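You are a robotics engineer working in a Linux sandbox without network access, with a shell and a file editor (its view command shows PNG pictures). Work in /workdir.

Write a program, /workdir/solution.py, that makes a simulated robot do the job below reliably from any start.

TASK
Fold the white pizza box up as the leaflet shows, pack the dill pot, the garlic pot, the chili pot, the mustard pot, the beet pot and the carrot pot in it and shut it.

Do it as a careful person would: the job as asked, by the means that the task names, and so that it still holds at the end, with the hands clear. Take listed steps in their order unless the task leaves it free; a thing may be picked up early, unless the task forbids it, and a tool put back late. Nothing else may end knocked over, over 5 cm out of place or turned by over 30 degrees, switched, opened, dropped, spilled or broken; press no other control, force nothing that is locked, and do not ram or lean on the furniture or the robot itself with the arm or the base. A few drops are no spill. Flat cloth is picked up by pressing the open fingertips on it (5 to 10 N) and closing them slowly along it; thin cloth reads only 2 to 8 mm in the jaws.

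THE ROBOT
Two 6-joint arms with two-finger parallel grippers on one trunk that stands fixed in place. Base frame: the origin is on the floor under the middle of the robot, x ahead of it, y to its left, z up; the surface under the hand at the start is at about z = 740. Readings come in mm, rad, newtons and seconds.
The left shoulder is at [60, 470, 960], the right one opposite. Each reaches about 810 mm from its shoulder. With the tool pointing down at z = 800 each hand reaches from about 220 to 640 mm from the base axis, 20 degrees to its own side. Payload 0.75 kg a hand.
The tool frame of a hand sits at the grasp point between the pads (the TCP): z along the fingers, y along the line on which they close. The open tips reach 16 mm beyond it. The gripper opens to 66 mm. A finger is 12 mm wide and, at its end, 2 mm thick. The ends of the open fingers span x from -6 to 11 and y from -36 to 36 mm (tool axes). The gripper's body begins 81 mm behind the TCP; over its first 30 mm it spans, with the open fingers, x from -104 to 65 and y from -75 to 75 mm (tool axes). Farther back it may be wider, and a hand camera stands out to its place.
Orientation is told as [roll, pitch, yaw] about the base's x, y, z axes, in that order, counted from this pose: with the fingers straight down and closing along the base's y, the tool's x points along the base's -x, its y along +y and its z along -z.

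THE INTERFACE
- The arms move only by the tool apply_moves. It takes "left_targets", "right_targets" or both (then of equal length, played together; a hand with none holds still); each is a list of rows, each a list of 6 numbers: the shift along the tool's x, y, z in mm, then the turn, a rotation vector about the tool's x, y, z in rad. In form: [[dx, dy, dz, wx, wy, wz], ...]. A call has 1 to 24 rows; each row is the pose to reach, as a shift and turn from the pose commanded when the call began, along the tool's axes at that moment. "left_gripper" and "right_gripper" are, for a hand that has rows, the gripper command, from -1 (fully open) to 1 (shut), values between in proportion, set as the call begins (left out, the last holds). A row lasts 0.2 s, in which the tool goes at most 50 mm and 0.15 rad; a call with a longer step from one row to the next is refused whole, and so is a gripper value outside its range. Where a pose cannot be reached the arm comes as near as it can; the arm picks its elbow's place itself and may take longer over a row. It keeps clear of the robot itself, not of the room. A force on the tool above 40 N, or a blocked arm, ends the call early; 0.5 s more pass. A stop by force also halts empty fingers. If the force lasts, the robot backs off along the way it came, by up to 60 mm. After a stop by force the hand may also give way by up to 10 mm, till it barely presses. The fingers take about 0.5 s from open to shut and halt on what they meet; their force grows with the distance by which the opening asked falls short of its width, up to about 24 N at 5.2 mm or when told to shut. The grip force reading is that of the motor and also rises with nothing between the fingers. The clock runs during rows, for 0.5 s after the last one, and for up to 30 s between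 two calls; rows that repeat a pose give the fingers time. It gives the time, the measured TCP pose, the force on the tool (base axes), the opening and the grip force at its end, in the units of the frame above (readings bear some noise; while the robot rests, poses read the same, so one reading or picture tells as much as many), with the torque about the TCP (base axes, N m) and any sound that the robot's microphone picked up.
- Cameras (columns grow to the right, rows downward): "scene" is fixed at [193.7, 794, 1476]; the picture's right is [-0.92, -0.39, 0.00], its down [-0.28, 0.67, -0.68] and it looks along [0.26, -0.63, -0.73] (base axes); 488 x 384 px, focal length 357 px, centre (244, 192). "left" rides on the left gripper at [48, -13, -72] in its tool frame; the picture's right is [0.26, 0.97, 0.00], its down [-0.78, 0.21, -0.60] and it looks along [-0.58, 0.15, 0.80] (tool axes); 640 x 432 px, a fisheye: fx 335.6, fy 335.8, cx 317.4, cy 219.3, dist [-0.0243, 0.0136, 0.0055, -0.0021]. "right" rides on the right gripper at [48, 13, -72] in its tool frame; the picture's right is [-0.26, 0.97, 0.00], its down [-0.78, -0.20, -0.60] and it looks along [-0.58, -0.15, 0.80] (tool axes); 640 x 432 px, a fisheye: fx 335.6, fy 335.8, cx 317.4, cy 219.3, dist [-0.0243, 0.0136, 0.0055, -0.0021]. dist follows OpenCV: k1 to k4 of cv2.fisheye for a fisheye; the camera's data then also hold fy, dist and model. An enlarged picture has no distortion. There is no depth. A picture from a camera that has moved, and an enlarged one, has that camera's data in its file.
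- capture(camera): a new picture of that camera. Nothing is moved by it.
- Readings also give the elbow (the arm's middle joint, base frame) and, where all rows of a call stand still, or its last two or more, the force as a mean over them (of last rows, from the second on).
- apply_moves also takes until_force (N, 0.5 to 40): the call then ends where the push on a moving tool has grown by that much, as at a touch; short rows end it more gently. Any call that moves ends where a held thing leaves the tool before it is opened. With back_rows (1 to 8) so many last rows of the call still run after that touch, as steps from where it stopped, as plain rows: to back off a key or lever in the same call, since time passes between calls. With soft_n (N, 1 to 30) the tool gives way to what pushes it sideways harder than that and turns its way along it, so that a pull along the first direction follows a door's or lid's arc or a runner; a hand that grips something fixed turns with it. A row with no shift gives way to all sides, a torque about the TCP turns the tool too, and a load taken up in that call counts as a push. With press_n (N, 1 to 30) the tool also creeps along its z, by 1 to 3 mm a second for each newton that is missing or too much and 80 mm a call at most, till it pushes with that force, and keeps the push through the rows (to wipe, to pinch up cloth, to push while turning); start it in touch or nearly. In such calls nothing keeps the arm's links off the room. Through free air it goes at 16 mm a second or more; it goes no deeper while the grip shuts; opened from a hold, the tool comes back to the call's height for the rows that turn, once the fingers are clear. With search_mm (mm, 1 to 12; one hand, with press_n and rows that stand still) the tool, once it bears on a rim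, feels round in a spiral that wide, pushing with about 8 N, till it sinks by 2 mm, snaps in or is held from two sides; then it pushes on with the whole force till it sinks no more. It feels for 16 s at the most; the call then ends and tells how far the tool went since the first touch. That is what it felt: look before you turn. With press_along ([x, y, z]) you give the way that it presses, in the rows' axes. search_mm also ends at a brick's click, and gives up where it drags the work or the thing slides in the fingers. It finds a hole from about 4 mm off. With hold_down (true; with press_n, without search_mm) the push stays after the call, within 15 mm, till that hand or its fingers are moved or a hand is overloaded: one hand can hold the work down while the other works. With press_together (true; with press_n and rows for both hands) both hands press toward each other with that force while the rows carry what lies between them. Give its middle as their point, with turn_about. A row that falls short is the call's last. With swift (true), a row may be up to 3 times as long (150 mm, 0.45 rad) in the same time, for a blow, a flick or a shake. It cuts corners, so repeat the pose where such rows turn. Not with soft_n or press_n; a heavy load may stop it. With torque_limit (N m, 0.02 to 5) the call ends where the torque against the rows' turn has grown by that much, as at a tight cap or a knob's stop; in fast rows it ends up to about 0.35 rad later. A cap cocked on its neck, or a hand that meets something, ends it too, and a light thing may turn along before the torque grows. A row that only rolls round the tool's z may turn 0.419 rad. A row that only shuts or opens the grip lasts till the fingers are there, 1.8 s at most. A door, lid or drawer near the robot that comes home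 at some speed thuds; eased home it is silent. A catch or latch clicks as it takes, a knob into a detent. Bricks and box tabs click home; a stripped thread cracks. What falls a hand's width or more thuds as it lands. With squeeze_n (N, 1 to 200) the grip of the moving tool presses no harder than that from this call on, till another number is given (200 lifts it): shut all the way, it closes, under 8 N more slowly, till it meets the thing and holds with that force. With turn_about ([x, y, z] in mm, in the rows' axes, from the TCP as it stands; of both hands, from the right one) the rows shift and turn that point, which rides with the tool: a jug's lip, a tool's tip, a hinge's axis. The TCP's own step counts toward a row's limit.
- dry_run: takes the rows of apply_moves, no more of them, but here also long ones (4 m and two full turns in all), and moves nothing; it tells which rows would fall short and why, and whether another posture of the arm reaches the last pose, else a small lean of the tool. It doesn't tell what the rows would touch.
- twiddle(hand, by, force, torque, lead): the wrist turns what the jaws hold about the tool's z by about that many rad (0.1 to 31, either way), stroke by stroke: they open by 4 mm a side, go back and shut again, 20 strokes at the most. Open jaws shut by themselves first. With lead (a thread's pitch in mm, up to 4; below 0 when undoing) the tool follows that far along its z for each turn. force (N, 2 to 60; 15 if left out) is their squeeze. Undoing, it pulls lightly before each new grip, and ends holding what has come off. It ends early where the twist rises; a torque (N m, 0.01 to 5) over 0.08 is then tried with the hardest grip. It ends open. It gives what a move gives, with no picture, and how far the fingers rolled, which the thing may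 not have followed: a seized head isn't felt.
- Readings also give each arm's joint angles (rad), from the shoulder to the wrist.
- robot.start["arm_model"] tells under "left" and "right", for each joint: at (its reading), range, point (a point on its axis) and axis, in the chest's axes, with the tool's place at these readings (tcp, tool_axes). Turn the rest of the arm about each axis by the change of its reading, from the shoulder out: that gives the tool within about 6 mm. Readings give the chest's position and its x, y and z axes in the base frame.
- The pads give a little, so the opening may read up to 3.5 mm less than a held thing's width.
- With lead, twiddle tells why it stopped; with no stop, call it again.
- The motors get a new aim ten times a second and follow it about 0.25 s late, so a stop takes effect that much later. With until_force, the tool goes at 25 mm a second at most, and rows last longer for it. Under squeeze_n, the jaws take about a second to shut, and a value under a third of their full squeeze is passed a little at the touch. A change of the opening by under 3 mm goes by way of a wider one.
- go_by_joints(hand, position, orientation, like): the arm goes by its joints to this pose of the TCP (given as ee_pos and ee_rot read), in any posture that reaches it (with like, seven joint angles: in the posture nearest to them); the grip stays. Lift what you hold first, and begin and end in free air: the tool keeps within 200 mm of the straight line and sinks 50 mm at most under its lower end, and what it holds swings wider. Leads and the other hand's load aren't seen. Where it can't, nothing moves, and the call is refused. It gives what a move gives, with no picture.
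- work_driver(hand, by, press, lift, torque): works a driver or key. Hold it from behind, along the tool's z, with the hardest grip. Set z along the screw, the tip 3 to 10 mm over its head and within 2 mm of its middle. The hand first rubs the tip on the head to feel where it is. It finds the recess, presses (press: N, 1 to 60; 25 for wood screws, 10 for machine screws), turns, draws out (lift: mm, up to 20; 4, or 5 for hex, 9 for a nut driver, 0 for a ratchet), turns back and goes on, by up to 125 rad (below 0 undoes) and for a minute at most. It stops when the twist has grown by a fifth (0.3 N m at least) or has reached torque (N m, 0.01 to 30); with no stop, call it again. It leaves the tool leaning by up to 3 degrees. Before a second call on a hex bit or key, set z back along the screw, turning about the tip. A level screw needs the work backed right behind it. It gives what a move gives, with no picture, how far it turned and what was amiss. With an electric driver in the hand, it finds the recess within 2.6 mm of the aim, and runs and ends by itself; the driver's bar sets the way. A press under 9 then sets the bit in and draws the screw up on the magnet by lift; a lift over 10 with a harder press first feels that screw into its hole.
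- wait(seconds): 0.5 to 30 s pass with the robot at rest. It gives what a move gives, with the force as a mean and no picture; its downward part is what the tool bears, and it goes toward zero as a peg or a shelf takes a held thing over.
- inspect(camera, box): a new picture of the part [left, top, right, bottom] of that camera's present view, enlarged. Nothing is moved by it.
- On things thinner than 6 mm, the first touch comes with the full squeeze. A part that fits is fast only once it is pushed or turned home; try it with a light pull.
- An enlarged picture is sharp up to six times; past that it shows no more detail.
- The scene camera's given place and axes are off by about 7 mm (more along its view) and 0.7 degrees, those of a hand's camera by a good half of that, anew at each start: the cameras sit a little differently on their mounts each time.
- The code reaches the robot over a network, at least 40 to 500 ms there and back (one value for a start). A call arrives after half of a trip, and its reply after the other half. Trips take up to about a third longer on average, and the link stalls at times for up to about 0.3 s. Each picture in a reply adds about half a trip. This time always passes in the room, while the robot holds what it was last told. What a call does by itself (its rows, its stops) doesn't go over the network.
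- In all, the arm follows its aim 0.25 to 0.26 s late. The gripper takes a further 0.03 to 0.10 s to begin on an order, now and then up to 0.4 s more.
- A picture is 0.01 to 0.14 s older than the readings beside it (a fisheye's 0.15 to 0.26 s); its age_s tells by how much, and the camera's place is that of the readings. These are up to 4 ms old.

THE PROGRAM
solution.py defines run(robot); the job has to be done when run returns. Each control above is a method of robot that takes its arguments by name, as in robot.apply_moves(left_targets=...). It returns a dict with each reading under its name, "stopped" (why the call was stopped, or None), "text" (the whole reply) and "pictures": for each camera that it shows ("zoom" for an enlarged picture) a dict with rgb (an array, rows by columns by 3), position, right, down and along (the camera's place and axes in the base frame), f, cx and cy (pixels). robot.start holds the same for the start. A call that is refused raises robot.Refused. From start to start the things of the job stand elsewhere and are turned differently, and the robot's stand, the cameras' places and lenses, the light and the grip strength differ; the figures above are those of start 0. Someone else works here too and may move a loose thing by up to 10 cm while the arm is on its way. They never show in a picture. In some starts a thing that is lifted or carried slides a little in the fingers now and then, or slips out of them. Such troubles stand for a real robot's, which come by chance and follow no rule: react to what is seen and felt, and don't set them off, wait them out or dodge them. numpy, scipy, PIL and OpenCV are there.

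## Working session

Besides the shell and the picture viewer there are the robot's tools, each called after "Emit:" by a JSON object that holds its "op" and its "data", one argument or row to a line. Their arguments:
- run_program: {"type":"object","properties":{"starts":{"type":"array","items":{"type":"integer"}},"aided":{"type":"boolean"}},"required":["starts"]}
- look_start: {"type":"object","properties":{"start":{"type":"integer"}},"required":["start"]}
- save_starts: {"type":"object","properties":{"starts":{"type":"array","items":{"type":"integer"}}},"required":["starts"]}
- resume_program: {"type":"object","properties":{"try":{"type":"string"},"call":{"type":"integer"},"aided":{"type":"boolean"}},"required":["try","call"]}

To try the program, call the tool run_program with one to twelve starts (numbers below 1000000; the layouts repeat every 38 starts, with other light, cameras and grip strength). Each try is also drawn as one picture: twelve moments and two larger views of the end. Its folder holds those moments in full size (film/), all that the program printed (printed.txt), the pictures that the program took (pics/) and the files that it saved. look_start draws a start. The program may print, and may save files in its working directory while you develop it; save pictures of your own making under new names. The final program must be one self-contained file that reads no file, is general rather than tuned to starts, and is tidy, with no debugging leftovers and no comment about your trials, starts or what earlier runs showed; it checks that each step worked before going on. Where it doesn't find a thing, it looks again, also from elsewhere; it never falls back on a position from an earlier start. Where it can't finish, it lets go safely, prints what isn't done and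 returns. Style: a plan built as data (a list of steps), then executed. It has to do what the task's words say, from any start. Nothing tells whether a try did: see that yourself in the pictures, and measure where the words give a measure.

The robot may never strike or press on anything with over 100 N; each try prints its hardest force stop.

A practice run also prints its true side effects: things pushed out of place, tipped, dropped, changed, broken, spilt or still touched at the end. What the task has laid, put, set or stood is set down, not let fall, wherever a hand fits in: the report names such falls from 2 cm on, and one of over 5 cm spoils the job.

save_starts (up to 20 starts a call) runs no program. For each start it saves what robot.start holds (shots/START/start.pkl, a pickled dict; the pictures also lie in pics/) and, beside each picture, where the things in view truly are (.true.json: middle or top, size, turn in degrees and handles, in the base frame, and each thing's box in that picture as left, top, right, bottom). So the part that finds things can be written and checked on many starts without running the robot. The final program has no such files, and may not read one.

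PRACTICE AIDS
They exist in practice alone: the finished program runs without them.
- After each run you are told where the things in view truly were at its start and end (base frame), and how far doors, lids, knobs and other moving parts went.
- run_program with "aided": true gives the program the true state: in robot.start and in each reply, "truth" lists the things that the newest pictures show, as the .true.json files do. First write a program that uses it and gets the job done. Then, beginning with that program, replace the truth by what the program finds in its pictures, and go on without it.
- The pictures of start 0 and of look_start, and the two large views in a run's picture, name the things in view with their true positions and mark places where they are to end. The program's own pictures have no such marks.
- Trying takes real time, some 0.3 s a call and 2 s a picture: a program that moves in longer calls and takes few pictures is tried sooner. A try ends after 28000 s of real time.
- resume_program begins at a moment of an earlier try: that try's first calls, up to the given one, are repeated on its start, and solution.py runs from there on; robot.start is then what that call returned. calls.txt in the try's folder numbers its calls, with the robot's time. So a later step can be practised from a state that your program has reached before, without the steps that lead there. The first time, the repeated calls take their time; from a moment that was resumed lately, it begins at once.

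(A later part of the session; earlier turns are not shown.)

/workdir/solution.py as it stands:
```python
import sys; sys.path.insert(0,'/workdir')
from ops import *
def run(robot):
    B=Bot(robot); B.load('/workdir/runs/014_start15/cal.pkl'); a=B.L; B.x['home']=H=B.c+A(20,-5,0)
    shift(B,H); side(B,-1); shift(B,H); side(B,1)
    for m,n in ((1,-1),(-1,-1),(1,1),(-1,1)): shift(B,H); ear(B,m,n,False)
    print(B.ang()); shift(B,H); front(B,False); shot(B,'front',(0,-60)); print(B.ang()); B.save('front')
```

```bash
cd /workdir; ls; wc -l core.py ops.py solution.py; cat core.py
```

```text
__pycache__
calfit.pkl
core.py
e1.py
e2.py
e3.py
e4.py
e5.py
e6.py
e7.py
fold.py
geo.py
kin.py
lib0.py
mont.py
ops.py
pics
rect.py
runs
shots
solution.py
start0
summ.py
t.py
tab.py
top.py
v
vis.py
  279 core.py
  195 ops.py
    7 solution.py
  481 total
import numpy as np, cv2, pickle
from scipy import ndimage as ndi
from scipy.optimize import least_squares
from scipy.spatial.transform import Rotation as Rot
np.set_printoptions(precision=1,suppress=True,linewidth=200)
A=lambda *v:np.array(v,float)
R0=np.diag([-1.,1,-1])
def rv(v): return cv2.Rodrigues(np.asarray(v,float))[0]
def lv(R): return Rot.from_matrix(R).as_rotvec()
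def Rz(d): return rv([0,0,np.radians(d)])
def Ry(d): return rv([0,np.radians(d),0])
def Rx(d): return rv([np.radians(d),0,0])
def rpy2R(r): return Rot.from_euler('xyz',r).as_matrix()@R0
def R2rpy(R): return Rot.from_matrix(R@R0).as_euler('xyz')
def tool(az,tilt,spin=0): return Rz(az)@Ry(-tilt)@R0@Rz(spin)
L1,L2,L3,OFF=305.94,300.0,199.7,0.1974
SH={'left':np.array([60.,470,960]),'right':np.array([60.,-470,960])}
QLO=np.array([-3.05,-1.815,0.035,-3.05,-1.83,-3.05]); QHI=np.array([3.05,1.2217,3.106,3.05,2.199,3.05])
def fk(h,q,links=False):
    s=-1 if h=='left' else 1
    A=rv([0,0,s*q[0]]); B=A@rv([0,q[1],0]); e=SH[h]+B@[L1*np.sin(OFF),0,L1*np.cos(OFF)]
    C=B@rv([0,q[2],0]); w=e+C[:,2]*L2
    D=C@rv([0,0,s*q[3]]); E=D@rv([0,q[4],0]); F=E@rv([0,0,s*q[5]])
    p=w+F[:,2]*L3
    if links: return p,F,[SH[h],SH[h],e,w,w,w],[s*A[:,2],A[:,1],B[:,1],s*C[:,2],D[:,1],s*E[:,2]]
    return p,F
def ik(h,p,R):
    """joint angles and the least margin (rad) to a limit; margin<0 if out of reach"""
    s=-1 if h=='left' else 1
    w=p-R[:,2]*L3-SH[h]; az=np.arctan2(w[1],w[0]); r=np.hypot(w[0],w[1]); d=np.hypot(r,w[2])
    if d>L1+L2-1: return None,-(d-L1-L2+1)/100-.01
    up=np.arctan2(r,w[2]); a=np.arccos((L1*L1+d*d-L2*L2)/(2*L1*d)); b=np.arccos((L2*L2+d*d-L1*L1)/(2*L2*d))
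    q1=up-a-OFF; q2=up+b-q1
    M=(rv([0,0,az])@rv([0,q1+q2,0])).T@R
    q4=np.arccos(np.clip(M[2,2],-1,1)); q3=np.arctan2(M[1,2],M[0,2]); q5=np.arctan2(M[2,1],-M[2,0])
    q=np.array([s*az,q1,q2,s*q3,q4,s*q5])
    return q,min(np.min(q-QLO),np.min(QHI-q),q4-.15)
KQ=A(65,250,200,90,120,10)
def give(h,q,F,at):
    p,R,P,Ax=fk(h,q,True); p=p+R@at
    return np.array([ax@np.cross((p-pp)/1000,F) for pp,ax in zip(P,Ax)])/KQ
def joints(r,h): return np.delete(np.array(r[h+'_joint angles']),2)
EDGES=[((0,-191.55),(30,-191.55)),((34,-194.5),(61.5,-194.5)),((65.5,-191.5),(80.7,-191.5)),((80.7,-191.5),(83.6,-147)),((89,-147.3),(122.5,-147.3)),((122.5,-147),(132.5,-127)),((132.45,-127),(132.45,-88.2)),((134.35,-88.2),(134.35,88.2)),((132.45,88.2),(132.45,122)),((133.45,122.5),(123.2,142.8)),((122.5,144.4),(92,144.45)),((121.8,188),(121.8,290)),((122.3,291.1),(83.8,306.2)),((78.2,310.4),(66.6,349.3)),((65.5,353.3),(0,353.3))]
class Pic:
    def __init__(s,d):
        s.rgb=d['rgb']; s.d=d; s.p=np.array(d['position'],float)
        U,_,V=np.linalg.svd(np.c_[d['right'],d['down'],d['along']]); s.R=U@V
        s.f=np.array([d['f'],d.get('fy',d['f'])]); s.c=np.array([d['cx'],d['cy']])-.5
        s.k=d['dist'] if d.get('model')=='fisheye' else None
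        im=s.rgb.astype('f4'); s.blue=cv2.GaussianBlur(im[...,2],(0,0),.7)
        g=cv2.GaussianBlur(im,(0,0),1); mx=g.max(2); ratio=g[...,2]/(g[...,0]+1)
        s.white=np.percentile(g[...,2][(ratio>.6)&(mx>90)],80) if ((ratio>.6)&(mx>90)).sum()>200 else 180.
        s.card=(ratio>.62)&(g[...,2]>.5*s.white)
        dark=cv2.morphologyEx((mx<.42*s.white).astype('u1'),cv2.MORPH_OPEN,np.ones((7,7)))
        s.dark=cv2.dilate(dark,np.ones((7,7)))>0
    def uv(s,X):
        if s.k is None: return s.c+s.f*X[...,:2]/np.maximum(X[...,2:],1)
        r=np.hypot(X[...,0],X[...,1])+1e-9; t=np.arctan2(r,X[...,2]); t2=t*t; k=s.k
        return s.c+s.f*X[...,:2]*(t*(1+t2*(k[0]+t2*(k[1]+t2*(k[2]+t2*k[3]))))/r)[...,None]
    def proj(s,P,p=None,R=None): return s.uv((np.asarray(P,float)-(s.p if p is None else p))@(s.R if R is None else R))
    def ray(s,uv):
        m=(np.asarray(uv,float)-s.c)/s.f
        if s.k is None: X=np.concatenate([m,np.ones(m.shape[:-1]+(1,))],-1); return X/np.linalg.norm(X,axis=-1,keepdims=True)
        td=np.linalg.norm(m,axis=-1)+1e-9; t=td.copy(); k=s.k
        for _ in range(8): t2=t*t; t=td/(1+t2*(k[0]+t2*(k[1]+t2*(k[2]+t2*k[3]))))
        return np.concatenate([m*(np.sin(t)/td)[...,None],np.cos(t)[...,None]],-1)
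def samp(img,uv,fill=0):
    uv=np.asarray(uv,'f4'); sh=uv.shape[:-1]; uv=uv.reshape(sh[0],-1,2)
    return cv2.remap(img.astype('f4'),uv[...,0],uv[...,1],cv2.INTER_LINEAR,borderValue=fill).reshape(sh+img.shape[2:])
def model_pts(edges=EDGES,step=4,z=3):
    P=[];N=[];I=[]
    for i,(a,b) in enumerate(edges):
        a=np.array(a,float);b=np.array(b,float);L=np.linalg.norm(b-a);t=(b-a)/L;n=np.array([t[1],-t[0]])
        for u in np.linspace(2.5,L-2.5,max(2,int(L/step))):
            for m in(1,-1):
                q=a+t*u;P.append([m*q[0],q[1],z]);N.append([m*n[0],n[1],0]);I.append(i)
    return np.array(P),np.array(N),np.array(I)
def find_edges(pic,uv,nv,rad):
    o=np.arange(-rad-2,rad+2.1,.5); S=uv[:,None]+nv[:,None]*o[:,None]
    b=samp(pic.blue,S); bad=samp(pic.dark,S,1)>.3
    g=(b[:,:-4]-b[:,4:])/pic.white; oo=o[2:-2]; g[bad[:,2:-2]|bad[:,:-4]|bad[:,4:]]=0
    pk=(g[:,1:-1]>=g[:,:-2])&(g[:,1:-1]>g[:,2:])&(g[:,1:-1]>.13)&(g[:,:-2]>0)&(g[:,2:]>0)
    sc=np.where(pk,np.minimum(g[:,1:-1],.3)/(1+(oo[1:-1]/rad)**2),0); j=sc.argmax(1)+1; i=np.arange(len(uv))
    a,c,d=g[i,j-1],g[i,j],g[i,j+1]
    off=oo[j]+.25*(a-d)/np.minimum(a-2*c+d,-1e-6)
    return off,sc.max(1)>0,~bad[:,len(o)//2]
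def fit_cam(pic,p,R,P,N,rads=(30,20,12,6,3,3),sp=12,sr=.1):
    """camera pose (p,R) in the frame of the model points"""
    p0,Ra=p.copy(),R.copy(); piv=R[:,2]*90
    for rad in rads:
        uv=pic.proj(P,p,R); T=np.cross(N,[0,0,1.]); tv=pic.proj(P+T,p,R)-uv; nv=np.c_[tv[:,1],-tv[:,0]]; nv/=np.linalg.norm(nv,axis=1)[:,None]+1e-9
        nv*=np.sign(((pic.proj(P+N,p,R)-uv)*nv).sum(1))[:,None]
        off,ok,vis=find_edges(pic,uv,nv,rad)
        tgt=uv[ok]+nv[ok]*off[ok,None]
        for it in range(4):
            def res(x): return ((pic.proj(P[ok],p+x[:3],rv(x[3:])@R)-tgt)*nv[ok]).sum(1)
            r=res(np.zeros(6)); E=np.diag([.1]*3+[.001]*3); J=np.array([(res(e)-r)/e.max() for e in E]).T
            sg=max(.5,rad/6); w=1/(1+(r/sg)**2)/sg**2/4
            W=np.diag([1/sp**2]*3+[1/sr**2]*3); d=np.r_[p-p0,lv(R@Ra.T)]
            H=J.T@(J*w[:,None])+W
            x=-np.linalg.solve(H,J.T@(w*r)+W@d); p=p+x[:3]; R=rv(x[3:])@R
    return p,R,dict(r=r,ok=ok,vis=vis,tgt=tgt,good=(abs(r)<1).sum(),nvis=vis.sum(),H=H,nv=nv)
MOUNT={'left':(np.array([48.4,-12.9,-72.2]),np.array([[.2565,.9665,0],[-.7758,.2059,-.5965],[-.5765,.153,.8026]]).T)}
MOUNT['right']=(MOUNT['left'][0]*[1,-1,1],np.diag([1,-1,1.])@MOUNT['left'][1]@np.diag([-1,1,1.]))
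TIPS=[np.array([[-48.1,-7.1],[1.7,-15.6],[-1.7,15.6],[-20.7,52.9]]),np.array([[44.7,11.1],[6.3,-13.0],[-6.3,13.0],[1.0,52.4]])]
TIP0=[np.array([213.,141]),np.array([419.5,191])]
def find_tips(pic,hand,shape=TIPS,at=TIP0,full=False):
    g=np.log(cv2.GaussianBlur(pic.rgb.astype('f4').max(2),(0,0),.7)+20); out=[]; R=[]
    lin=cv2.GaussianBlur(pic.rgb.astype('f4').max(2),(0,0),.7)
    mir=lambda u:u if hand=='left' else np.stack([2*pic.c[0]-u[...,0],u[...,1]],-1)
    for poly,c,sg in zip(shape,at,(1,-1)):
        P=[];N=[]
        for a,b in zip(poly,poly[1:]):
            t=(b-a)/np.linalg.norm(b-a)
            for u in np.linspace(.12,.88,12): P.append(a+(b-a)*u); N.append(sg*np.array([t[1],-t[0]]))
        P=np.array(P);N=np.array(N)
        G=np.stack(np.meshgrid(np.arange(-28,29.),np.arange(-28,29.)),-1).reshape(-1,1,2)+c
        sc=np.minimum(samp(g,mir(G+P+2*N))-samp(g,mir(G+P-2*N)),.7).mean(1); c=G[sc.argmax(),0]
        for it in range(3):
            o=np.arange(-5,5.1,.5); b=samp(lin,mir((c+P)[:,None]+N[:,None]*o[:,None])); d=np.maximum(b[:,2:]-b[:,:-2],0)**2
            off=(d*o[1:-1]).sum(1)/(d.sum(1)+1e-6); w=np.minimum(d.max(1)/300,1)/(1+(off/(2 if it==0 else .8))**2)
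            x=np.linalg.solve(N.T@(N*w[:,None])+1e-3*np.eye(2),N.T@(w*off)); c=c+x
        out.append(mir(c)); R.append((off-N@x,sc.max()))
    return (np.array(out),R) if full else np.array(out)
TIP=A(4.3,0,16.3)
MP,MN,MI=model_pts()
class Arm:
    def __init__(s,bot,h):
        s.b=bot; s.h=h; s.dq=np.zeros(6); s.mount=MOUNT[h]; s.cmd=s.read()
        s.up=np.radians([.12,.6,.55,.1,.35,.15]); s.dn=np.radians([.12,1.15,.5,.25,.45,.15]); s.dir=np.zeros(6); s.dz=0
    def read(s): return np.array(s.b.last[s.h+'_ee_pos']),rpy2R(s.b.last[s.h+'_ee_rot'])
    def q(s):
        j=joints(s.b.last,s.h); q,_=ik(s.h,*s.read())
        return j if q is None or abs(q-j).max()>.02 else (q+j)/2
    def pose(s): return fk(s.h,s.q()+s.dq)
    def opening(s): return s.b.last[s.h+'_opening']
    def force(s): return np.array(s.b.last[s.h+'_contact_force'])
    def solve(s,p,R):
        q,m=ik(s.h,p,R)
        if q is None: raise RuntimeError(f'{s.h} unreachable {p} {m}')
        q=q-s.dq
        if (q>QHI-.005).any() or (q<QLO).any(): raise RuntimeError(f'{s.h} limit {p} {np.degrees(q)}')
        return q
    def rows(s,way,step,ang,push=None,joint=False,stiff=False,load=None):
        p,R=s.aim if stiff else s.pose(); q=s.solve(p,R) if stiff else s.q(); qs=[]; s.aim=way[-1]
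        for pp,RR in way:
            pp=np.array(pp,float); w=lv(R.T@RR)
            if joint:
                q0=s.solve(p,R); q1=s.solve(pp,RR); k=max(1,int(np.ceil(abs(q1-q0)@[600,600,450,0,200,0]/step)),int(np.ceil(abs(q1-q0).max()/ang)))
                qs+=[q0+(q1-q0)*i/k for i in range(1,k+1)]
            else:
                k=max(1,int(np.ceil(max(np.linalg.norm(pp-p)/step,np.linalg.norm(w)/ang))))
                qs+=[s.solve(p+(pp-p)*i/k,R@rv(w*i/k)) for i in range(1,k+1)]
            p,R=pp,RR
        out=[]
        for g in qs:
            d=g-q; mv=(abs(d)>(.002 if stiff else .0007))&(stiff is not True); s.dir=np.where(mv,np.sign(d),s.dir); q=np.where(mv,g,q)
            c=g+np.where(s.dir>0,s.up,np.where(s.dir<0,-s.dn,0))
            if load is not None: c=c+give(s.h,g,*load)
            c=np.clip(c,QLO+.002,QHI-.002); c[2]=max(c[2],.21)
            P,Q=fk(s.h,c); out.append((P if push is None else P+push,Q))
        s.goal=qs[-1]; s.moved=qs[-1]-(qs[-3] if len(qs)>2 else s.q())
        fine=[]; p,R=s.cmd
        for P,Q in out:
            w=lv(R.T@Q); k=int(np.ceil(max(np.linalg.norm(P-p)/48,np.linalg.norm(w)/.145,1e-6)))
            fine+=[(p+(P-p)*i/k,R@rv(w*i/k)) for i in range(1,k+1)]; p,R=P,Q
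        return fine
    def learn(s):
        qc,_=ik(s.h,*s.cmd)
        if qc is None: return
        e=qc-s.q(); ok=abs(s.moved)>.01
        s.up=np.where(ok&(s.moved>0),s.up+.4*(np.clip(e,-.01,.035)-s.up),s.up); s.dn=np.where(ok&(s.moved<0),s.dn+.4*(np.clip(-e,-.01,.035)-s.dn),s.dn)
    def go(s,way,grip=None,step=35,ang=.13,push=None,joint=False,free=False,stiff=False,load=None,**kw):
        r=s.b.send({s.h:s.rows(way,step,ang,push,joint,stiff,load)},{s.h:grip},**kw)
        if free and not r['stopped']: s.learn()
        return r
    def to(s,p,R,tol=.7,n=4,via=[],**kw):
        s.go(list(via)+[(p,R)],free=True,**kw); return s.settle(p,R,tol,n)
    def settle(s,p,R,tol=.7,n=4):
        g=s.solve(p,R)
        for i in range(n):
            P,Q=s.pose()
            if np.linalg.norm(P-p)<tol and np.linalg.norm(lv(Q@R.T))<.008: return True
            e=g-s.q(); qc,_=ik(s.h,*s.cmd); big=abs(e)>A(.0008,.0008,.001,.003,.002,.004)
            rev=big&(np.sign(e)!=s.dir)
            c=np.where(rev,g+np.where(e>0,s.up,-s.dn)*.85,np.where(big,qc+e,qc)); s.dir=np.where(big,np.sign(e),s.dir)
            P,Q=fk(s.h,np.clip(c,QLO,QHI))
            if np.linalg.norm(P-s.cmd[0])>45 or np.linalg.norm(lv(Q@s.cmd[1].T))>.14: return False
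            s.b.send({s.h:[(P,Q)]},{})
        return False
    def grip(s,g,n=3,**kw): return s.b.send({s.h:[s.cmd]*n},{s.h:g},**kw)
    def tip(s,side=0):
        p,R=s.pose(); return p+R@(TIP+[0,side*s.opening()/2,0])
    def look(s):
        pic=Pic(s.b.cap(s.h)); pic.q=s.camq(pic); pic.p,pic.R=s.cam(pic.q); return pic
    def camq(s,pic):
        mp,mR=MOUNT[s.h]; R=pic.R@mR.T; return ik(s.h,pic.p-R@mp,R)[0]
    def cam(s,q,dq=None,mount=None):
        p,R=fk(s.h,q+(s.dq if dq is None else dq)); mp,mR=mount or s.mount; return p+R@mp,R@mR
    def calibrate(s,views,c,yaw,fixed=False):
        tips=np.median([find_tips(v[0],s.h) for v in views],0); mp,mR=MOUNT[s.h]; pic0=views[0][0]
        sg=1 if s.h=='left' else -1; T=np.array([TIP+[0,-sg*32.9,0],TIP+[0,sg*32.9,0]])
        def parts(x): return np.radians(x[:6]),(mp+x[6:9],rv(np.radians(x[9:12]))@mR),c+x[12:15],yaw+x[15]
        sig=A(1.5,1,1,1.5,2,3,3,3,3,.4,.4,.4,*([.3,.3,.3,.1] if fixed else [20,20,1.5,3]))
        def f(x):
            dq,m,cc,y=parts(x); Q=Rz(y); out=[x/sig,(pic0.proj(T,*m)-tips).ravel()/.7]
            for pic,P,tgt,nv in views:
                p,R=s.cam(pic.q,dq,m); r=((pic.proj(P,Q.T@(p-cc),Q.T@R)-tgt)*nv).sum(1)
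                out.append(r/np.sqrt(np.sqrt(1+(r/.7)**2))/1.2)
            return np.concatenate(out)
        o=least_squares(f,np.zeros(16)); s.dq,s.mount,c,yaw=parts(o.x)
        print('cal',s.h,np.round(o.x,2).tolist(),'tips',o.fun[16:20]*.7,'px %.2f'%(np.median(abs(o.fun[20:]))*1.2))
        return c,yaw
class Bot:
    def __init__(s,robot):
        s.r=robot; s.last=robot.start; s.n=0; s.T={}; s.x={}; s.c=s.yaw=s.sc=None; s.upd(robot.start)
        s.L=Arm(s,'left'); s.R=Arm(s,'right'); s.arm={'left':s.L,'right':s.R}
    def upd(s,r):
        for t in r.get('truth') or []: s.T[t['name'].replace('white pizza box','').strip() or 'box']=t
    def send(s,P,G,**kw):
        n=max(len(v) for v in P.values())
        for a in range(0,n,24):
            k=dict(kw); part={h:[v[min(i,len(v)-1)] for i in range(a,min(n,a+24))] for h,v in P.items()}
            for h,v in part.items():
                p0,Ra=s.arm[h].cmd
                k[h+'_targets']=[np.r_[Ra.T@(p-p0),lv(Ra.T@R)].tolist() for p,R in v]
                if G.get(h) is not None: k[h+'_gripper']=float(G[h])
            s.last=r=s.r.apply_moves(**k); s.n+=1; s.upd(r)
            for h in P: s.arm[h].cmd=part[h][-1]
            L=[l for l in r['text'].split('\n') if not l.startswith(('left_','right_','chest','clock','left joints','right joints','stops so'))]
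            if L: print('   TXT',s.n,' | '.join(L).replace('the commanded pose is now the measured one','').replace('(the readings are from after the stop)','').replace('approached as far as the arm can','')[:110])
            if r['stopped'] or 'out of reach' in r['text']:
                for h in P: s.arm[h].cmd=s.arm[h].read(); s.arm[h].dir=np.zeros(6)
                break
        s.keep()
        return s.last
    def keep(s):
        with open('st.pkl','ab') as f: pickle.dump((s.n,s.state()),f)
    def resume(s,run,n):
        with open(f'/workdir/runs/{run}/st.pkl','rb') as f:
            while True:
                try: k,d=pickle.load(f)
                except EOFError: break
                if k<=n: best=d
        s.n=n; s.c,s.yaw,s.sc=best['c'],best['yaw'],best['sc']; s.x=best.get('x',{})
        for h in best['arms']: s.arm[h].__dict__.update(best['arms'][h])
    def mark(s,t): s.keep(); print('== MARK',t,s.n)
    def wait(s,t): s.last=s.r.wait(seconds=t); s.n+=1; s.upd(s.last)
    def cap(s,c):
        r=s.r.capture(camera=c); s.n+=1; s.upd(r); return r['pictures'][c]
    def zoom(s,c,box):
        r=s.r.inspect(camera=c,box=[int(b) for b in box]); s.n+=1; s.upd(r); return r['pictures']['zoom']
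    def zoom_at(s,p,half):
        c=s.sc; d=np.array(p)-c['position']; z=d@c['along']
        u=c['cx']+c['f']*(d@c['right'])/z; v=c['cy']+c['f']*(d@c['down'])/z; k=half*c['f']/z
        return s.zoom('scene',[max(0,u-k*1.27),max(0,v-k),min(488,u+k*1.27),min(384,v+k)])
    def ang(s):
        b=s.T['box']; ab=lambda k:''.join(w[0] for w in k.split())
        return f"box {b['centre']} {b['yaw']} {b['tilt']} "+' '.join(f"{ab(k)}={t['now']:.0f}" for k,t in s.T.items() if 'now' in t and abs(t['now'])>0.9)
    def W(s,*v): return s.c+Rz(s.yaw)@A(*v)
    def inv(s,p): return Rz(-s.yaw)@(p-s.c)
    def survey(s):
        a=s.L; views=[]; sh=SH['left']
        for tgt,spin,tilt,hgt in (((0,40),0,15,230),((0,150),80,20,170),((0,-30),150,10,150),((0,60),-70,25,150),((0,-20),-140,5,190)):
            t=s.W(*tgt,0); az=np.degrees(np.arctan2(*(t-sh)[1::-1]))
            R=Rz(az+spin)@Ry(tilt)@R0; look=R@MOUNT['left'][1][:,2]
            for shift in range(0,200,20):
                p=t-look*hgt/-look[2]-R@MOUNT['left'][0]+(sh-t)*[1,1,0]/np.linalg.norm((sh-t)[:2])*shift
                p[0]=np.clip(p[0],260,s.c[0]+40)
                if ik('left',p,R)[1]>.1: break
            a.go([(p,R)],joint=True,free=True); a.grip(-1,2); pic=a.look(); Q=Rz(s.yaw)
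            pp,RR,i=fit_cam(pic,Q.T@(pic.p-s.c),Q.T@pic.R,MP,MN)
            if i['good']>.7*i['nvis']: views.append((pic,MP[i['ok']],i['tgt'],i['nv'][i['ok']]))
        s.c,s.yaw=a.calibrate(views,s.c,s.yaw); print('box',s.c,s.yaw,len(views))
    def state(s): return dict(c=s.c,yaw=s.yaw,sc=s.sc,x=s.x,arms={h:{k:v for k,v in a.__dict__.items() if k!='b'} for h,a in s.arm.items()})
    def save(s,name): pickle.dump((s.n,s.state()),open(name+'.pkl','wb')); print('saved',name,'at call',s.n)
    def load(s,path):
        s.n,d=pickle.load(open(path,'rb')); s.c,s.yaw,s.sc=d['c'],d['yaw'],d['sc']
        for h in d['arms']: s.arm[h].__dict__.update(d['arms'][h])
```

```bash
cd /workdir; cat ops.py; cat solution.py
```

```text
from core import *
Z=A(0,0,1)
def log(v,*a):
    if v: print(*a)
    with open('log.txt','a') as f: print(*a,file=f)
def G(w): return float(np.clip(1-2*w/66,-1,1))
def U(d): return A(np.cos(np.radians(d)),np.sin(np.radians(d)),0)
def tpose(B):
    b=B.T['box']; c=A(*b['centre']); P=[(A(0,0,0),c)]
    for n,q in (('left side',(-86.5,0)),('right side',(86.5,0)),('front wall',(0,-91.7)),('back wall',(0,91.6))):
        if n in B.T:
            w=A(*B.T[n]['pivot'])
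            if np.linalg.norm((c+Rz(b['yaw'])@A(*q,0)-w)[:2])<2.2: P.append((A(*q,0),w))
    m=np.array([p[0] for p in P]); w=np.array([p[1] for p in P]); mm=m-m.mean(0); ww=w-w.mean(0)
    y0=np.radians(b['yaw']); k=4000
    yaw=np.degrees(np.arctan2((mm[:,0]*ww[:,1]-mm[:,1]*ww[:,0]).sum()+k*np.sin(y0),(mm[:,:2]*ww[:,:2]).sum()+k*np.cos(y0)))
    return w.mean(0)-Rz(yaw)@m.mean(0),yaw
def tsync(B):
    c,y=tpose(B)
    if 'off' not in B.x: B.x['off']=(B.c-Rz(B.yaw-y)@c,B.yaw-y)
    t,d=B.x['off']; B.c[:2]=(Rz(d)@c+t)[:2]; B.yaw=y+d
HULL=np.array([(-130,30,-120),(-130,-30,-120),(65,25,-72),(65,-25,-72),(20,75,-81),(20,-75,-81),(-20,75,-81),(-20,-75,-81),(0,35,-200),(0,-35,-200)],float)
def room(h,p,R):
    """how freely an arm takes this pose: 1 or more is free, below 0 is out of reach"""
    q,m=ik(h,p,R)
    if q is None: return -1+m
    H=p+HULL@R.T; trunk=np.maximum(H[:,0]-180,H[:,2]-900).min()
    return min(m/.15,(L1+L2-4-np.linalg.norm(p-R[:,2]*L3-SH[h]))/30,trunk/15)
class Site:
    """A frame on the box: finger A is planted, finger B lies in direction `head` from it."""
    def __init__(s,B,h,az,names=(),keys=(((-13,0,3),-3,66,0),((-13,0,3),44,45,0),((-40,0,3),30,20,0),((-13,0,90),0,66,0)),arms=('left',),tilts=(0,10,-10,18,-18,25,-25),z=0):
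        s.B=B; s.h=h; s.az=az; s.names=names; s.d=0; s.lat=0; s.z=z; s.head=0; s.sync(); s.verbose=True; best=[]
        for arm in arms:
            for s.sg in (1,-1):
                for s.tilt in tilts:
                    m=min(room(arm,*s.pose(*k)) for k in keys); q,_=ik(arm,*s.pose(*keys[0]))
                    best.append((min(m,1)-abs(s.tilt)/40-(abs(q[5])/30 if q is not None else 0),m,arm,s.sg,s.tilt))
        _,m,arm,s.sg,s.tilt=max(best); s.a=B.arm[arm]; log(0,'site',names[0],arm,s.sg,s.tilt,'%.2f'%m)
    def sync(s): s.H=s.B.W(*s.h,s.z); s.Q=Rz(s.B.yaw+s.az); s.u=s.Q[:,0]
    def pose(s,P,phi,w,head=None):
        head=s.head if head is None else head; pitch=s.tilt
        M=s.Q@Rz(head)@Ry(-phi)@Rx(pitch); e=M[:,0]; z=-M[:,2]; R=np.c_[np.cross(s.sg*e,z),s.sg*e,z]
        lift=2*max(0,np.sin(np.radians(phi)))+5.5*abs(np.sin(np.radians(pitch)))
        return s.H+s.Q@A(*P)+Z*lift+e*w/2-R@TIP,R
    def tip(s,k=-1): return s.Q.T@(s.a.tip(k*s.sg)-s.H)
    def here(s,z=3): t=s.tip(); return A(t[0],t[1],z)
    def phi(s): return np.degrees(np.arcsin(s.sg*s.a.pose()[1][2,1]))
    def say(s,t):
        a=s.a; B=s.B; c,y=tpose(B); t0,d=B.x['off']; c=Rz(d)@c+t0; H=c+Rz(y+d)@A(*s.h,0); r=lambda v:' '.join('%.0f'%x for x in v)
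        log(s.verbose,f"{B.n} {t}: A {r(s.tip())} B {r(s.tip(1))} ph {s.phi():.0f} w {a.opening():.0f}/{B.last[a.h+'_gripper_force']:.0f} F {r(s.Q.T@a.force())} |",r([B.T[n]['now'] if n in B.T else -999 for n in s.names]),'|',r((s.Q.T@(H-s.H))[:2]),'%.0f'%(y+d-B.yaw),B.T['box']['tilt'] or '')
    def press(s,way,mode=True,again=True,pull=0,**kw):
        for k in range(3):
            r=s.a.go(way,load=(-s.d*Z-s.lat*s.u+pull,TIP+[0,-s.sg*s.a.opening()/2,0]),stiff=mode,**kw)
            if not r['stopped'] or not again: break
            mode=False
            if 'force' in r['stopped']: s.d*=.75
        return r
    def fb(s,F,lat=None,k=.4):
        f=s.a.force()
        if not s.B.last['stopped']: s.d+=k*(F-f[2])
        s.d=np.clip(s.d,F-9,F+6)
        if lat is not None: s.lat=lat
    def hover(s,P,phi,w,z=80):
        a=s.a; p,R=a.pose(); via=[]
        if a.tip()[2]<s.H[2]+z-5: a.go([(p+Z*(s.H[2]+z-a.tip()[2]),R)])
        a.to(*s.pose((P[0],P[1],z),phi,w),joint=True,grip=G(w),squeeze_n=200,tol=2,n=1)
    def plant(s,P,phi,w,F=9):
        a=s.a; s.d=s.lat=0; s.P=A(*P)
        a.to(*s.pose((P[0],P[1],P[2]+5),phi,w),step=15,grip=G(w),squeeze_n=200)
        if s.tip()[2]>P[2]+12: s.say('high'); raise RuntimeError('plant')
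        a.go([s.pose(P,phi,w)],step=2); s.d=F*.45; s.press([s.pose(P,phi,w)]); s.say('plant')
    def lean(s,phis,F,lat,wmin=-1):
        for phi in phis:
            w=s.a.opening(); s.fb(F,lat); s.press([s.pose(s.here(),phi,w)],'track',wmin<0,ang=.05)
            if s.a.opening()<wmin: s.say('slip'); return False
        s.say('lean'); return True
    def held(s): return s.B.last[s.a.h+'_gripper_force']>5
    def stroke(s,L,th,a0=13,sq=16,F=22,lat=7,top=44,p0=-2.4,w=None):
        """True when the flap's edge slides up the finger instead: the finger then stays planted"""
        a=s.a; e=L*np.cos(np.radians(th)); w=w or min(66,e+a0+5); s.plant((-a0,0,3),-2.5,w)
        s.fb(10); s.press([s.pose((.5-a0,0,3),-2.5,w-6)]*3,grip=G(w-12),squeeze_n=7)
        w=a.opening(); P=s.here(); s.lat=4
        s.d=F-4; s.press([s.pose(P,p0-2,w),s.pose(P,p0,w)],'track')
        s.fb(F,lat); s.press([s.pose(P,p0,w)]*3,grip=G(w-20),squeeze_n=sq); s.say('squeeze')
        if th>20 and not s.held(): s.lat=0; s.d=min(s.d,18); s.P=s.here(); return True
        for phi in (4,14,24,34,top):
            s.fb(F,lat); s.press([s.pose(s.here(),phi,a.opening())],'track',False,ang=.06)
            if not s.held() and not s.B.last['stopped']: break
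        s.say('lean')
        if s.held(): s.B.wait(8)
        s.release(); return False
    def release(s,w=66):
        s.lat=0; s.d=min(s.d,12); P=s.here(); ph=s.phi(); s.press([s.pose(P,ph,s.a.opening())]); s.jaws(P,ph,w,9,30)
        P=s.home(ph,w); s.d=0; s.a.go([s.pose(P+Z*12,ph,w),s.pose(P+A(8,0,55),0,w)]); s.say('released')
    def home(s,phi,w):
        g=s.P+s.Q.T@(s.B.x['home']-s.B.c); g[2]=3; d=g-s.here()
        if np.linalg.norm(d)>5:
            s.fb(9); s.press([s.pose(g,phi,w)],False,pull=3*s.Q@d/np.linalg.norm(d),step=12)
        return s.here()
    def raise_(s,L,a0=13,ang=None):
        s.hover((-a0,0),-3,min(66,L+a0+5)); ang=ang or (lambda:sum(s.B.T[n]['now'] for n in s.names))
        for k in range(7):
            th=ang()
            if th>38: break
            if s.stroke(L,th,a0): return
            tsync(s.B); s.sync()
        w=min(66,L*np.cos(np.radians(th))+15); s.plant((-10,0,3),-1,w,F=25); s.d=18
        s.jaws(s.P,0,w-14,18,7); s.say('start')
    def clamp(s,top=42):
        P=s.P; s.press([s.pose(P,8,s.a.opening())],'track',squeeze_n=200); s.jaws(P,8,3,17,10); s.say('clamp')
        s.press([s.pose(P,8,2)]*2,grip=1,squeeze_n=200)
        for ph in (25,top): s.fb(16); s.press([s.pose(P,ph,2)],'track',ang=.08)
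        s.say('lean'); s.B.wait(5); s.d=12; s.press([s.pose(P,4,2)],'track'); s.jaws(P,4,50,9,25); s.say('open')
        s.d=0; s.a.go([s.pose(P+Z*5,4,50)])
    def jaws(s,P,phi,w,F,step=7):
        w0=s.a.opening(); n=max(1,int(np.ceil(abs(w-w0)/step)))
        for k in range(1,n+1):
            ww=w0+(w-w0)*k/n; s.fb(F,k=.3); s.press([s.pose(P,phi,ww)],'track',grip=G(ww))
    def over(s,a0,theta,F=20,phi=28,hold=15):
        s.plant((-a0,0,3),1,66,F=25); P=s.P; s.d=F
        s.jaws(P,3,a0+12,F,12); s.press([s.pose(P,phi,s.a.opening())],'track',ang=.08); s.say('leant')
        t=np.radians(theta); w=(a0*np.sin(t)+1.5+1.5*np.cos(t))/np.sin(t-np.radians(phi))
        s.jaws(P,phi,w+6,F)
        a0=-s.tip()[0]; s.jaws(P,phi,(a0*np.sin(t)+1.5+1.5*np.cos(t))/np.sin(t-np.radians(phi))+1,F); s.say('over')
        for t in range(0,hold,30): s.B.wait(min(30,hold-t))
        s.jaws(P,phi,a0+8,F-6,9); s.press([s.pose(P,8,s.a.opening())],'track'); s.jaws(P,8,66,8,20); s.say('opened')
        s.d=0; s.a.go([s.pose(P+Z*77,8,66)]); s.verbose=True; s.say('left')
def side(B,m,v=False,over=146):
    tsync(B); f=Site(B,(m*86.5,0),0 if m>0 else 180,['right side' if m>0 else 'left side']); f.verbose=v
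    f.raise_(47.9); f.clamp(); tsync(B); f.sync()
    if over: f.over(40,over)
PASS=[(36,(7,48),(24,-15.8),((0,22),(18,25),(38,36),(58,45),(75,48)),0,8),(66,(-23,23),(40,5),((55,26),(80,26),(105,29),(127,32)),-28,8),(78,(-41,27),(25,25),((90,32),(112,35),(128,38),(139,41)),-8,15)]
def ear(B,m,n,v=True):
    """m: +1 right, n: +1 back. Site x = along the unfolded ear, y = +-inward"""
    nm=('right' if m>0 else 'left'); k=m*n; names=[nm+(' back ear' if n>0 else ' front ear'),nm+' side']
    for attempt in range(5):
        todo=[p for p in PASS if B.T[names[0]]['now']<p[0]]
        if not todo: return
        _,a,b,path,back,hold=todo[0]
        tsync(B); P=A(a[0],k*a[1],3); pts=[A(*b,0)]+[r*U(e)+1.5*U(e-90) for e,r in path]; d=[p-A(*a,0) for p in pts]
        steps=[(k*np.degrees(np.arctan2(p[1],p[0])),min(66,np.linalg.norm(p))) for p in d]; ph=lambda w:np.degrees(1.8/max(w,20))
        f=Site(B,(m*86.5,n*88.2),90*n,names,[(P,2,w,h) for h,w in steps]); f.verbose=v
        f.head=steps[0][0]; o=P+7*U(f.head); f.hover(o,1.5,66); f.a.go([f.pose(o+Z*12,1.5,66)],step=15); f.plant(P,1.5,66,F=25); f.d=17
        for f.head,w in steps[1:]:
            f.press([f.pose(P,ph(w),f.a.opening())],'track',ang=.08); f.fb(19)
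            f.press([f.pose(P,ph(w),w)]*2,'track',grip=G(w)); f.say('ear')
        B.wait(hold); f.jaws(P,5,26,14,20); f.head+=k*back; f.press([f.pose(P,4,26)],'track'); f.jaws(P,3,56,9,15)
        f.d=0; f.a.go([f.pose((P[0],P[1],80),3,56)]); f.verbose=True; f.say('left')
def shift(B,to):
    tsync(B); d=to-B.c
    if np.hypot(*d[:2])<8: return
    f=Site(B,(0,0),-90,['left side']); f.verbose=False; f.hover((0,0),3,20); f.plant((0,0,3),3,20); f.fb(8); g=f.Q.T@d; g[2]=3
    f.press([f.pose(g,3,20)],False,pull=3*d/np.linalg.norm(d),step=12); f.d=0; f.a.go([f.pose(f.here(80),3,20)]); f.say('shifted'); tsync(B)
def shot(B,name,at=(0,0),spin=0,hgt=200,tilt=10):
    a=B.L; t=B.W(*at,0); sh=SH['left']; p,R=a.pose()
    if p[2]<830: a.go([(A(p[0],p[1],840),R)])
    R=Rz(B.yaw+spin)@Ry(tilt)@R0; look=R@MOUNT['left'][1][:,2]; p0=t-look*hgt/-look[2]-R@MOUNT['left'][0]
    for shift in range(0,300,20):
        p=p0+(sh-t)*[1,1,0]/np.linalg.norm((sh-t)[:2])*shift; p[0]=max(p[0],260)
        if ik('left',p,R)[1]>.1: break
    a.go([(p,R)],joint=True,free=True,grip=-1); a.grip(-1,1); pic=a.look(); tsync(B)
    pickle.dump((pic.d,pic.p,pic.R,B.c,B.yaw,B.T),open(f'shot_{name}.pkl','wb')); cv2.imwrite(f'shot_{name}.png',pic.rgb[...,::-1]); return pic
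def anchor(B,h='left'):
    a=B.arm[h]; p,R=a.read(); p=p+Z*20
    B.last=B.r.go_by_joints(hand=h,position=p.tolist(),orientation=R2rpy(R).tolist()); B.n+=1; B.upd(B.last); a.cmd=(p,R); a.dir=np.zeros(6)
def now(B,*n): return [B.T[k]['now'] for k in n]
def chain(t1,t2,t3,r):
    """point on the inner wall's upper face, r from its hinge; site x outward, z up"""
    d=lambda t:A(np.cos(np.radians(t)),0,np.sin(np.radians(t)))
    return Z*1.5+47.9*d(t1)+6.8*d(t1+t2)+r*d(t1+t2+t3)+1.5*d(t1+t2+t3-90)
FN=['front wall','wall top','inner wall','left front ear','right front ear','left side','right side']
def front(B,v=True):
    tsync(B); f=Site(B,(0,-144),-90,['wall top','inner wall']); f.verbose=False
    f.raise_(47.5); f.clamp(); tsync(B); f.sync(); f.verbose=v; f.over(38,150)
    tsync(B); f=Site(B,(0,-91.7),-90,FN); f.verbose=v; f.hover((0,0),-2,66,z=70)
    for k in range(5):
        t=now(B,*FN[:3]); th=t[0]; e=max(chain(*t,0)[0]+1,chain(*t,45)[0]-5)
        a0=min(14,63-e); f.a.go([f.pose((8-a0,0,60),-2.5,66),f.pose((8-a0,0,45),-2.5,66),f.pose((-a0,0,12),-2.5,66)],step=15)
        if th>38: f.plant((-a0,0,3),0,66,F=25); f.d=16; break
        if f.stroke(55,th,a0=a0,w=66): break
        tsync(B); f.sync()
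    P=f.P; f.jaws(P,2,min(40,f.a.opening()),16); f.press([f.pose(P,40,f.a.opening())],'track',ang=.08,squeeze_n=200); f.say('leant')
    a0=-f.tip()[0]; f.jaws(P,40,(27+.819*a0-1.7),16); f.say('upright'); B.wait(15)
    f.jaws(P,40,66,9,12); f.d=0; f.a.go([f.pose(P+A(-45,0,55),40,66),f.pose(P+A(-25,0,100),10,66)]); f.say('left')
def roll(B):
    tsync(B); f=Site(B,(0,-91.7),-90,FN); a=f.a; t1,t2,t3=now(B,*FN[:3]); r=35
    P=chain(t1,t2,t3,r); f.hover(P+A(8,0,0),10,58,z=P[2]+25); f.say('hover')
    for u in (0,.25,.5,.75,1):
        P=chain(t1+(88-t1)*u,t2,t3+(100-t3)*u,r); a.go([f.pose(P,10,58)],step=6); f.say('roll')
    for t,ph in ((112,8),(124,3),(136,0)):
        P=chain(88,t2,t,r-3); a.go([f.pose(P,ph,58)],step=6); f.say('down')
    B.zoom_at(f.H,110)
    for w in (44,34,26,18,10):
        a.go([f.pose((min(P[0]+(58-w),4-w) if w<34 else P[0],0,22),0,w)]*2,grip=G(w)); f.say('pinch')
    a.grip(1,3); f.say('full'); B.zoom_at(f.H,110); return f
import sys; sys.path.insert(0,'/workdir')
from ops import *
def run(robot):
    B=Bot(robot); B.load('/workdir/runs/014_start15/cal.pkl'); a=B.L; B.x['home']=H=B.c+A(20,-5,0)
    shift(B,H); side(B,-1); shift(B,H); side(B,1)
    for m,n in ((1,-1),(-1,-1),(1,1),(-1,1)): shift(B,H); ear(B,m,n,False)
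    print(B.ang()); shift(B,H); front(B,False); shot(B,'front',(0,-60)); print(B.ang()); B.save('front')
```

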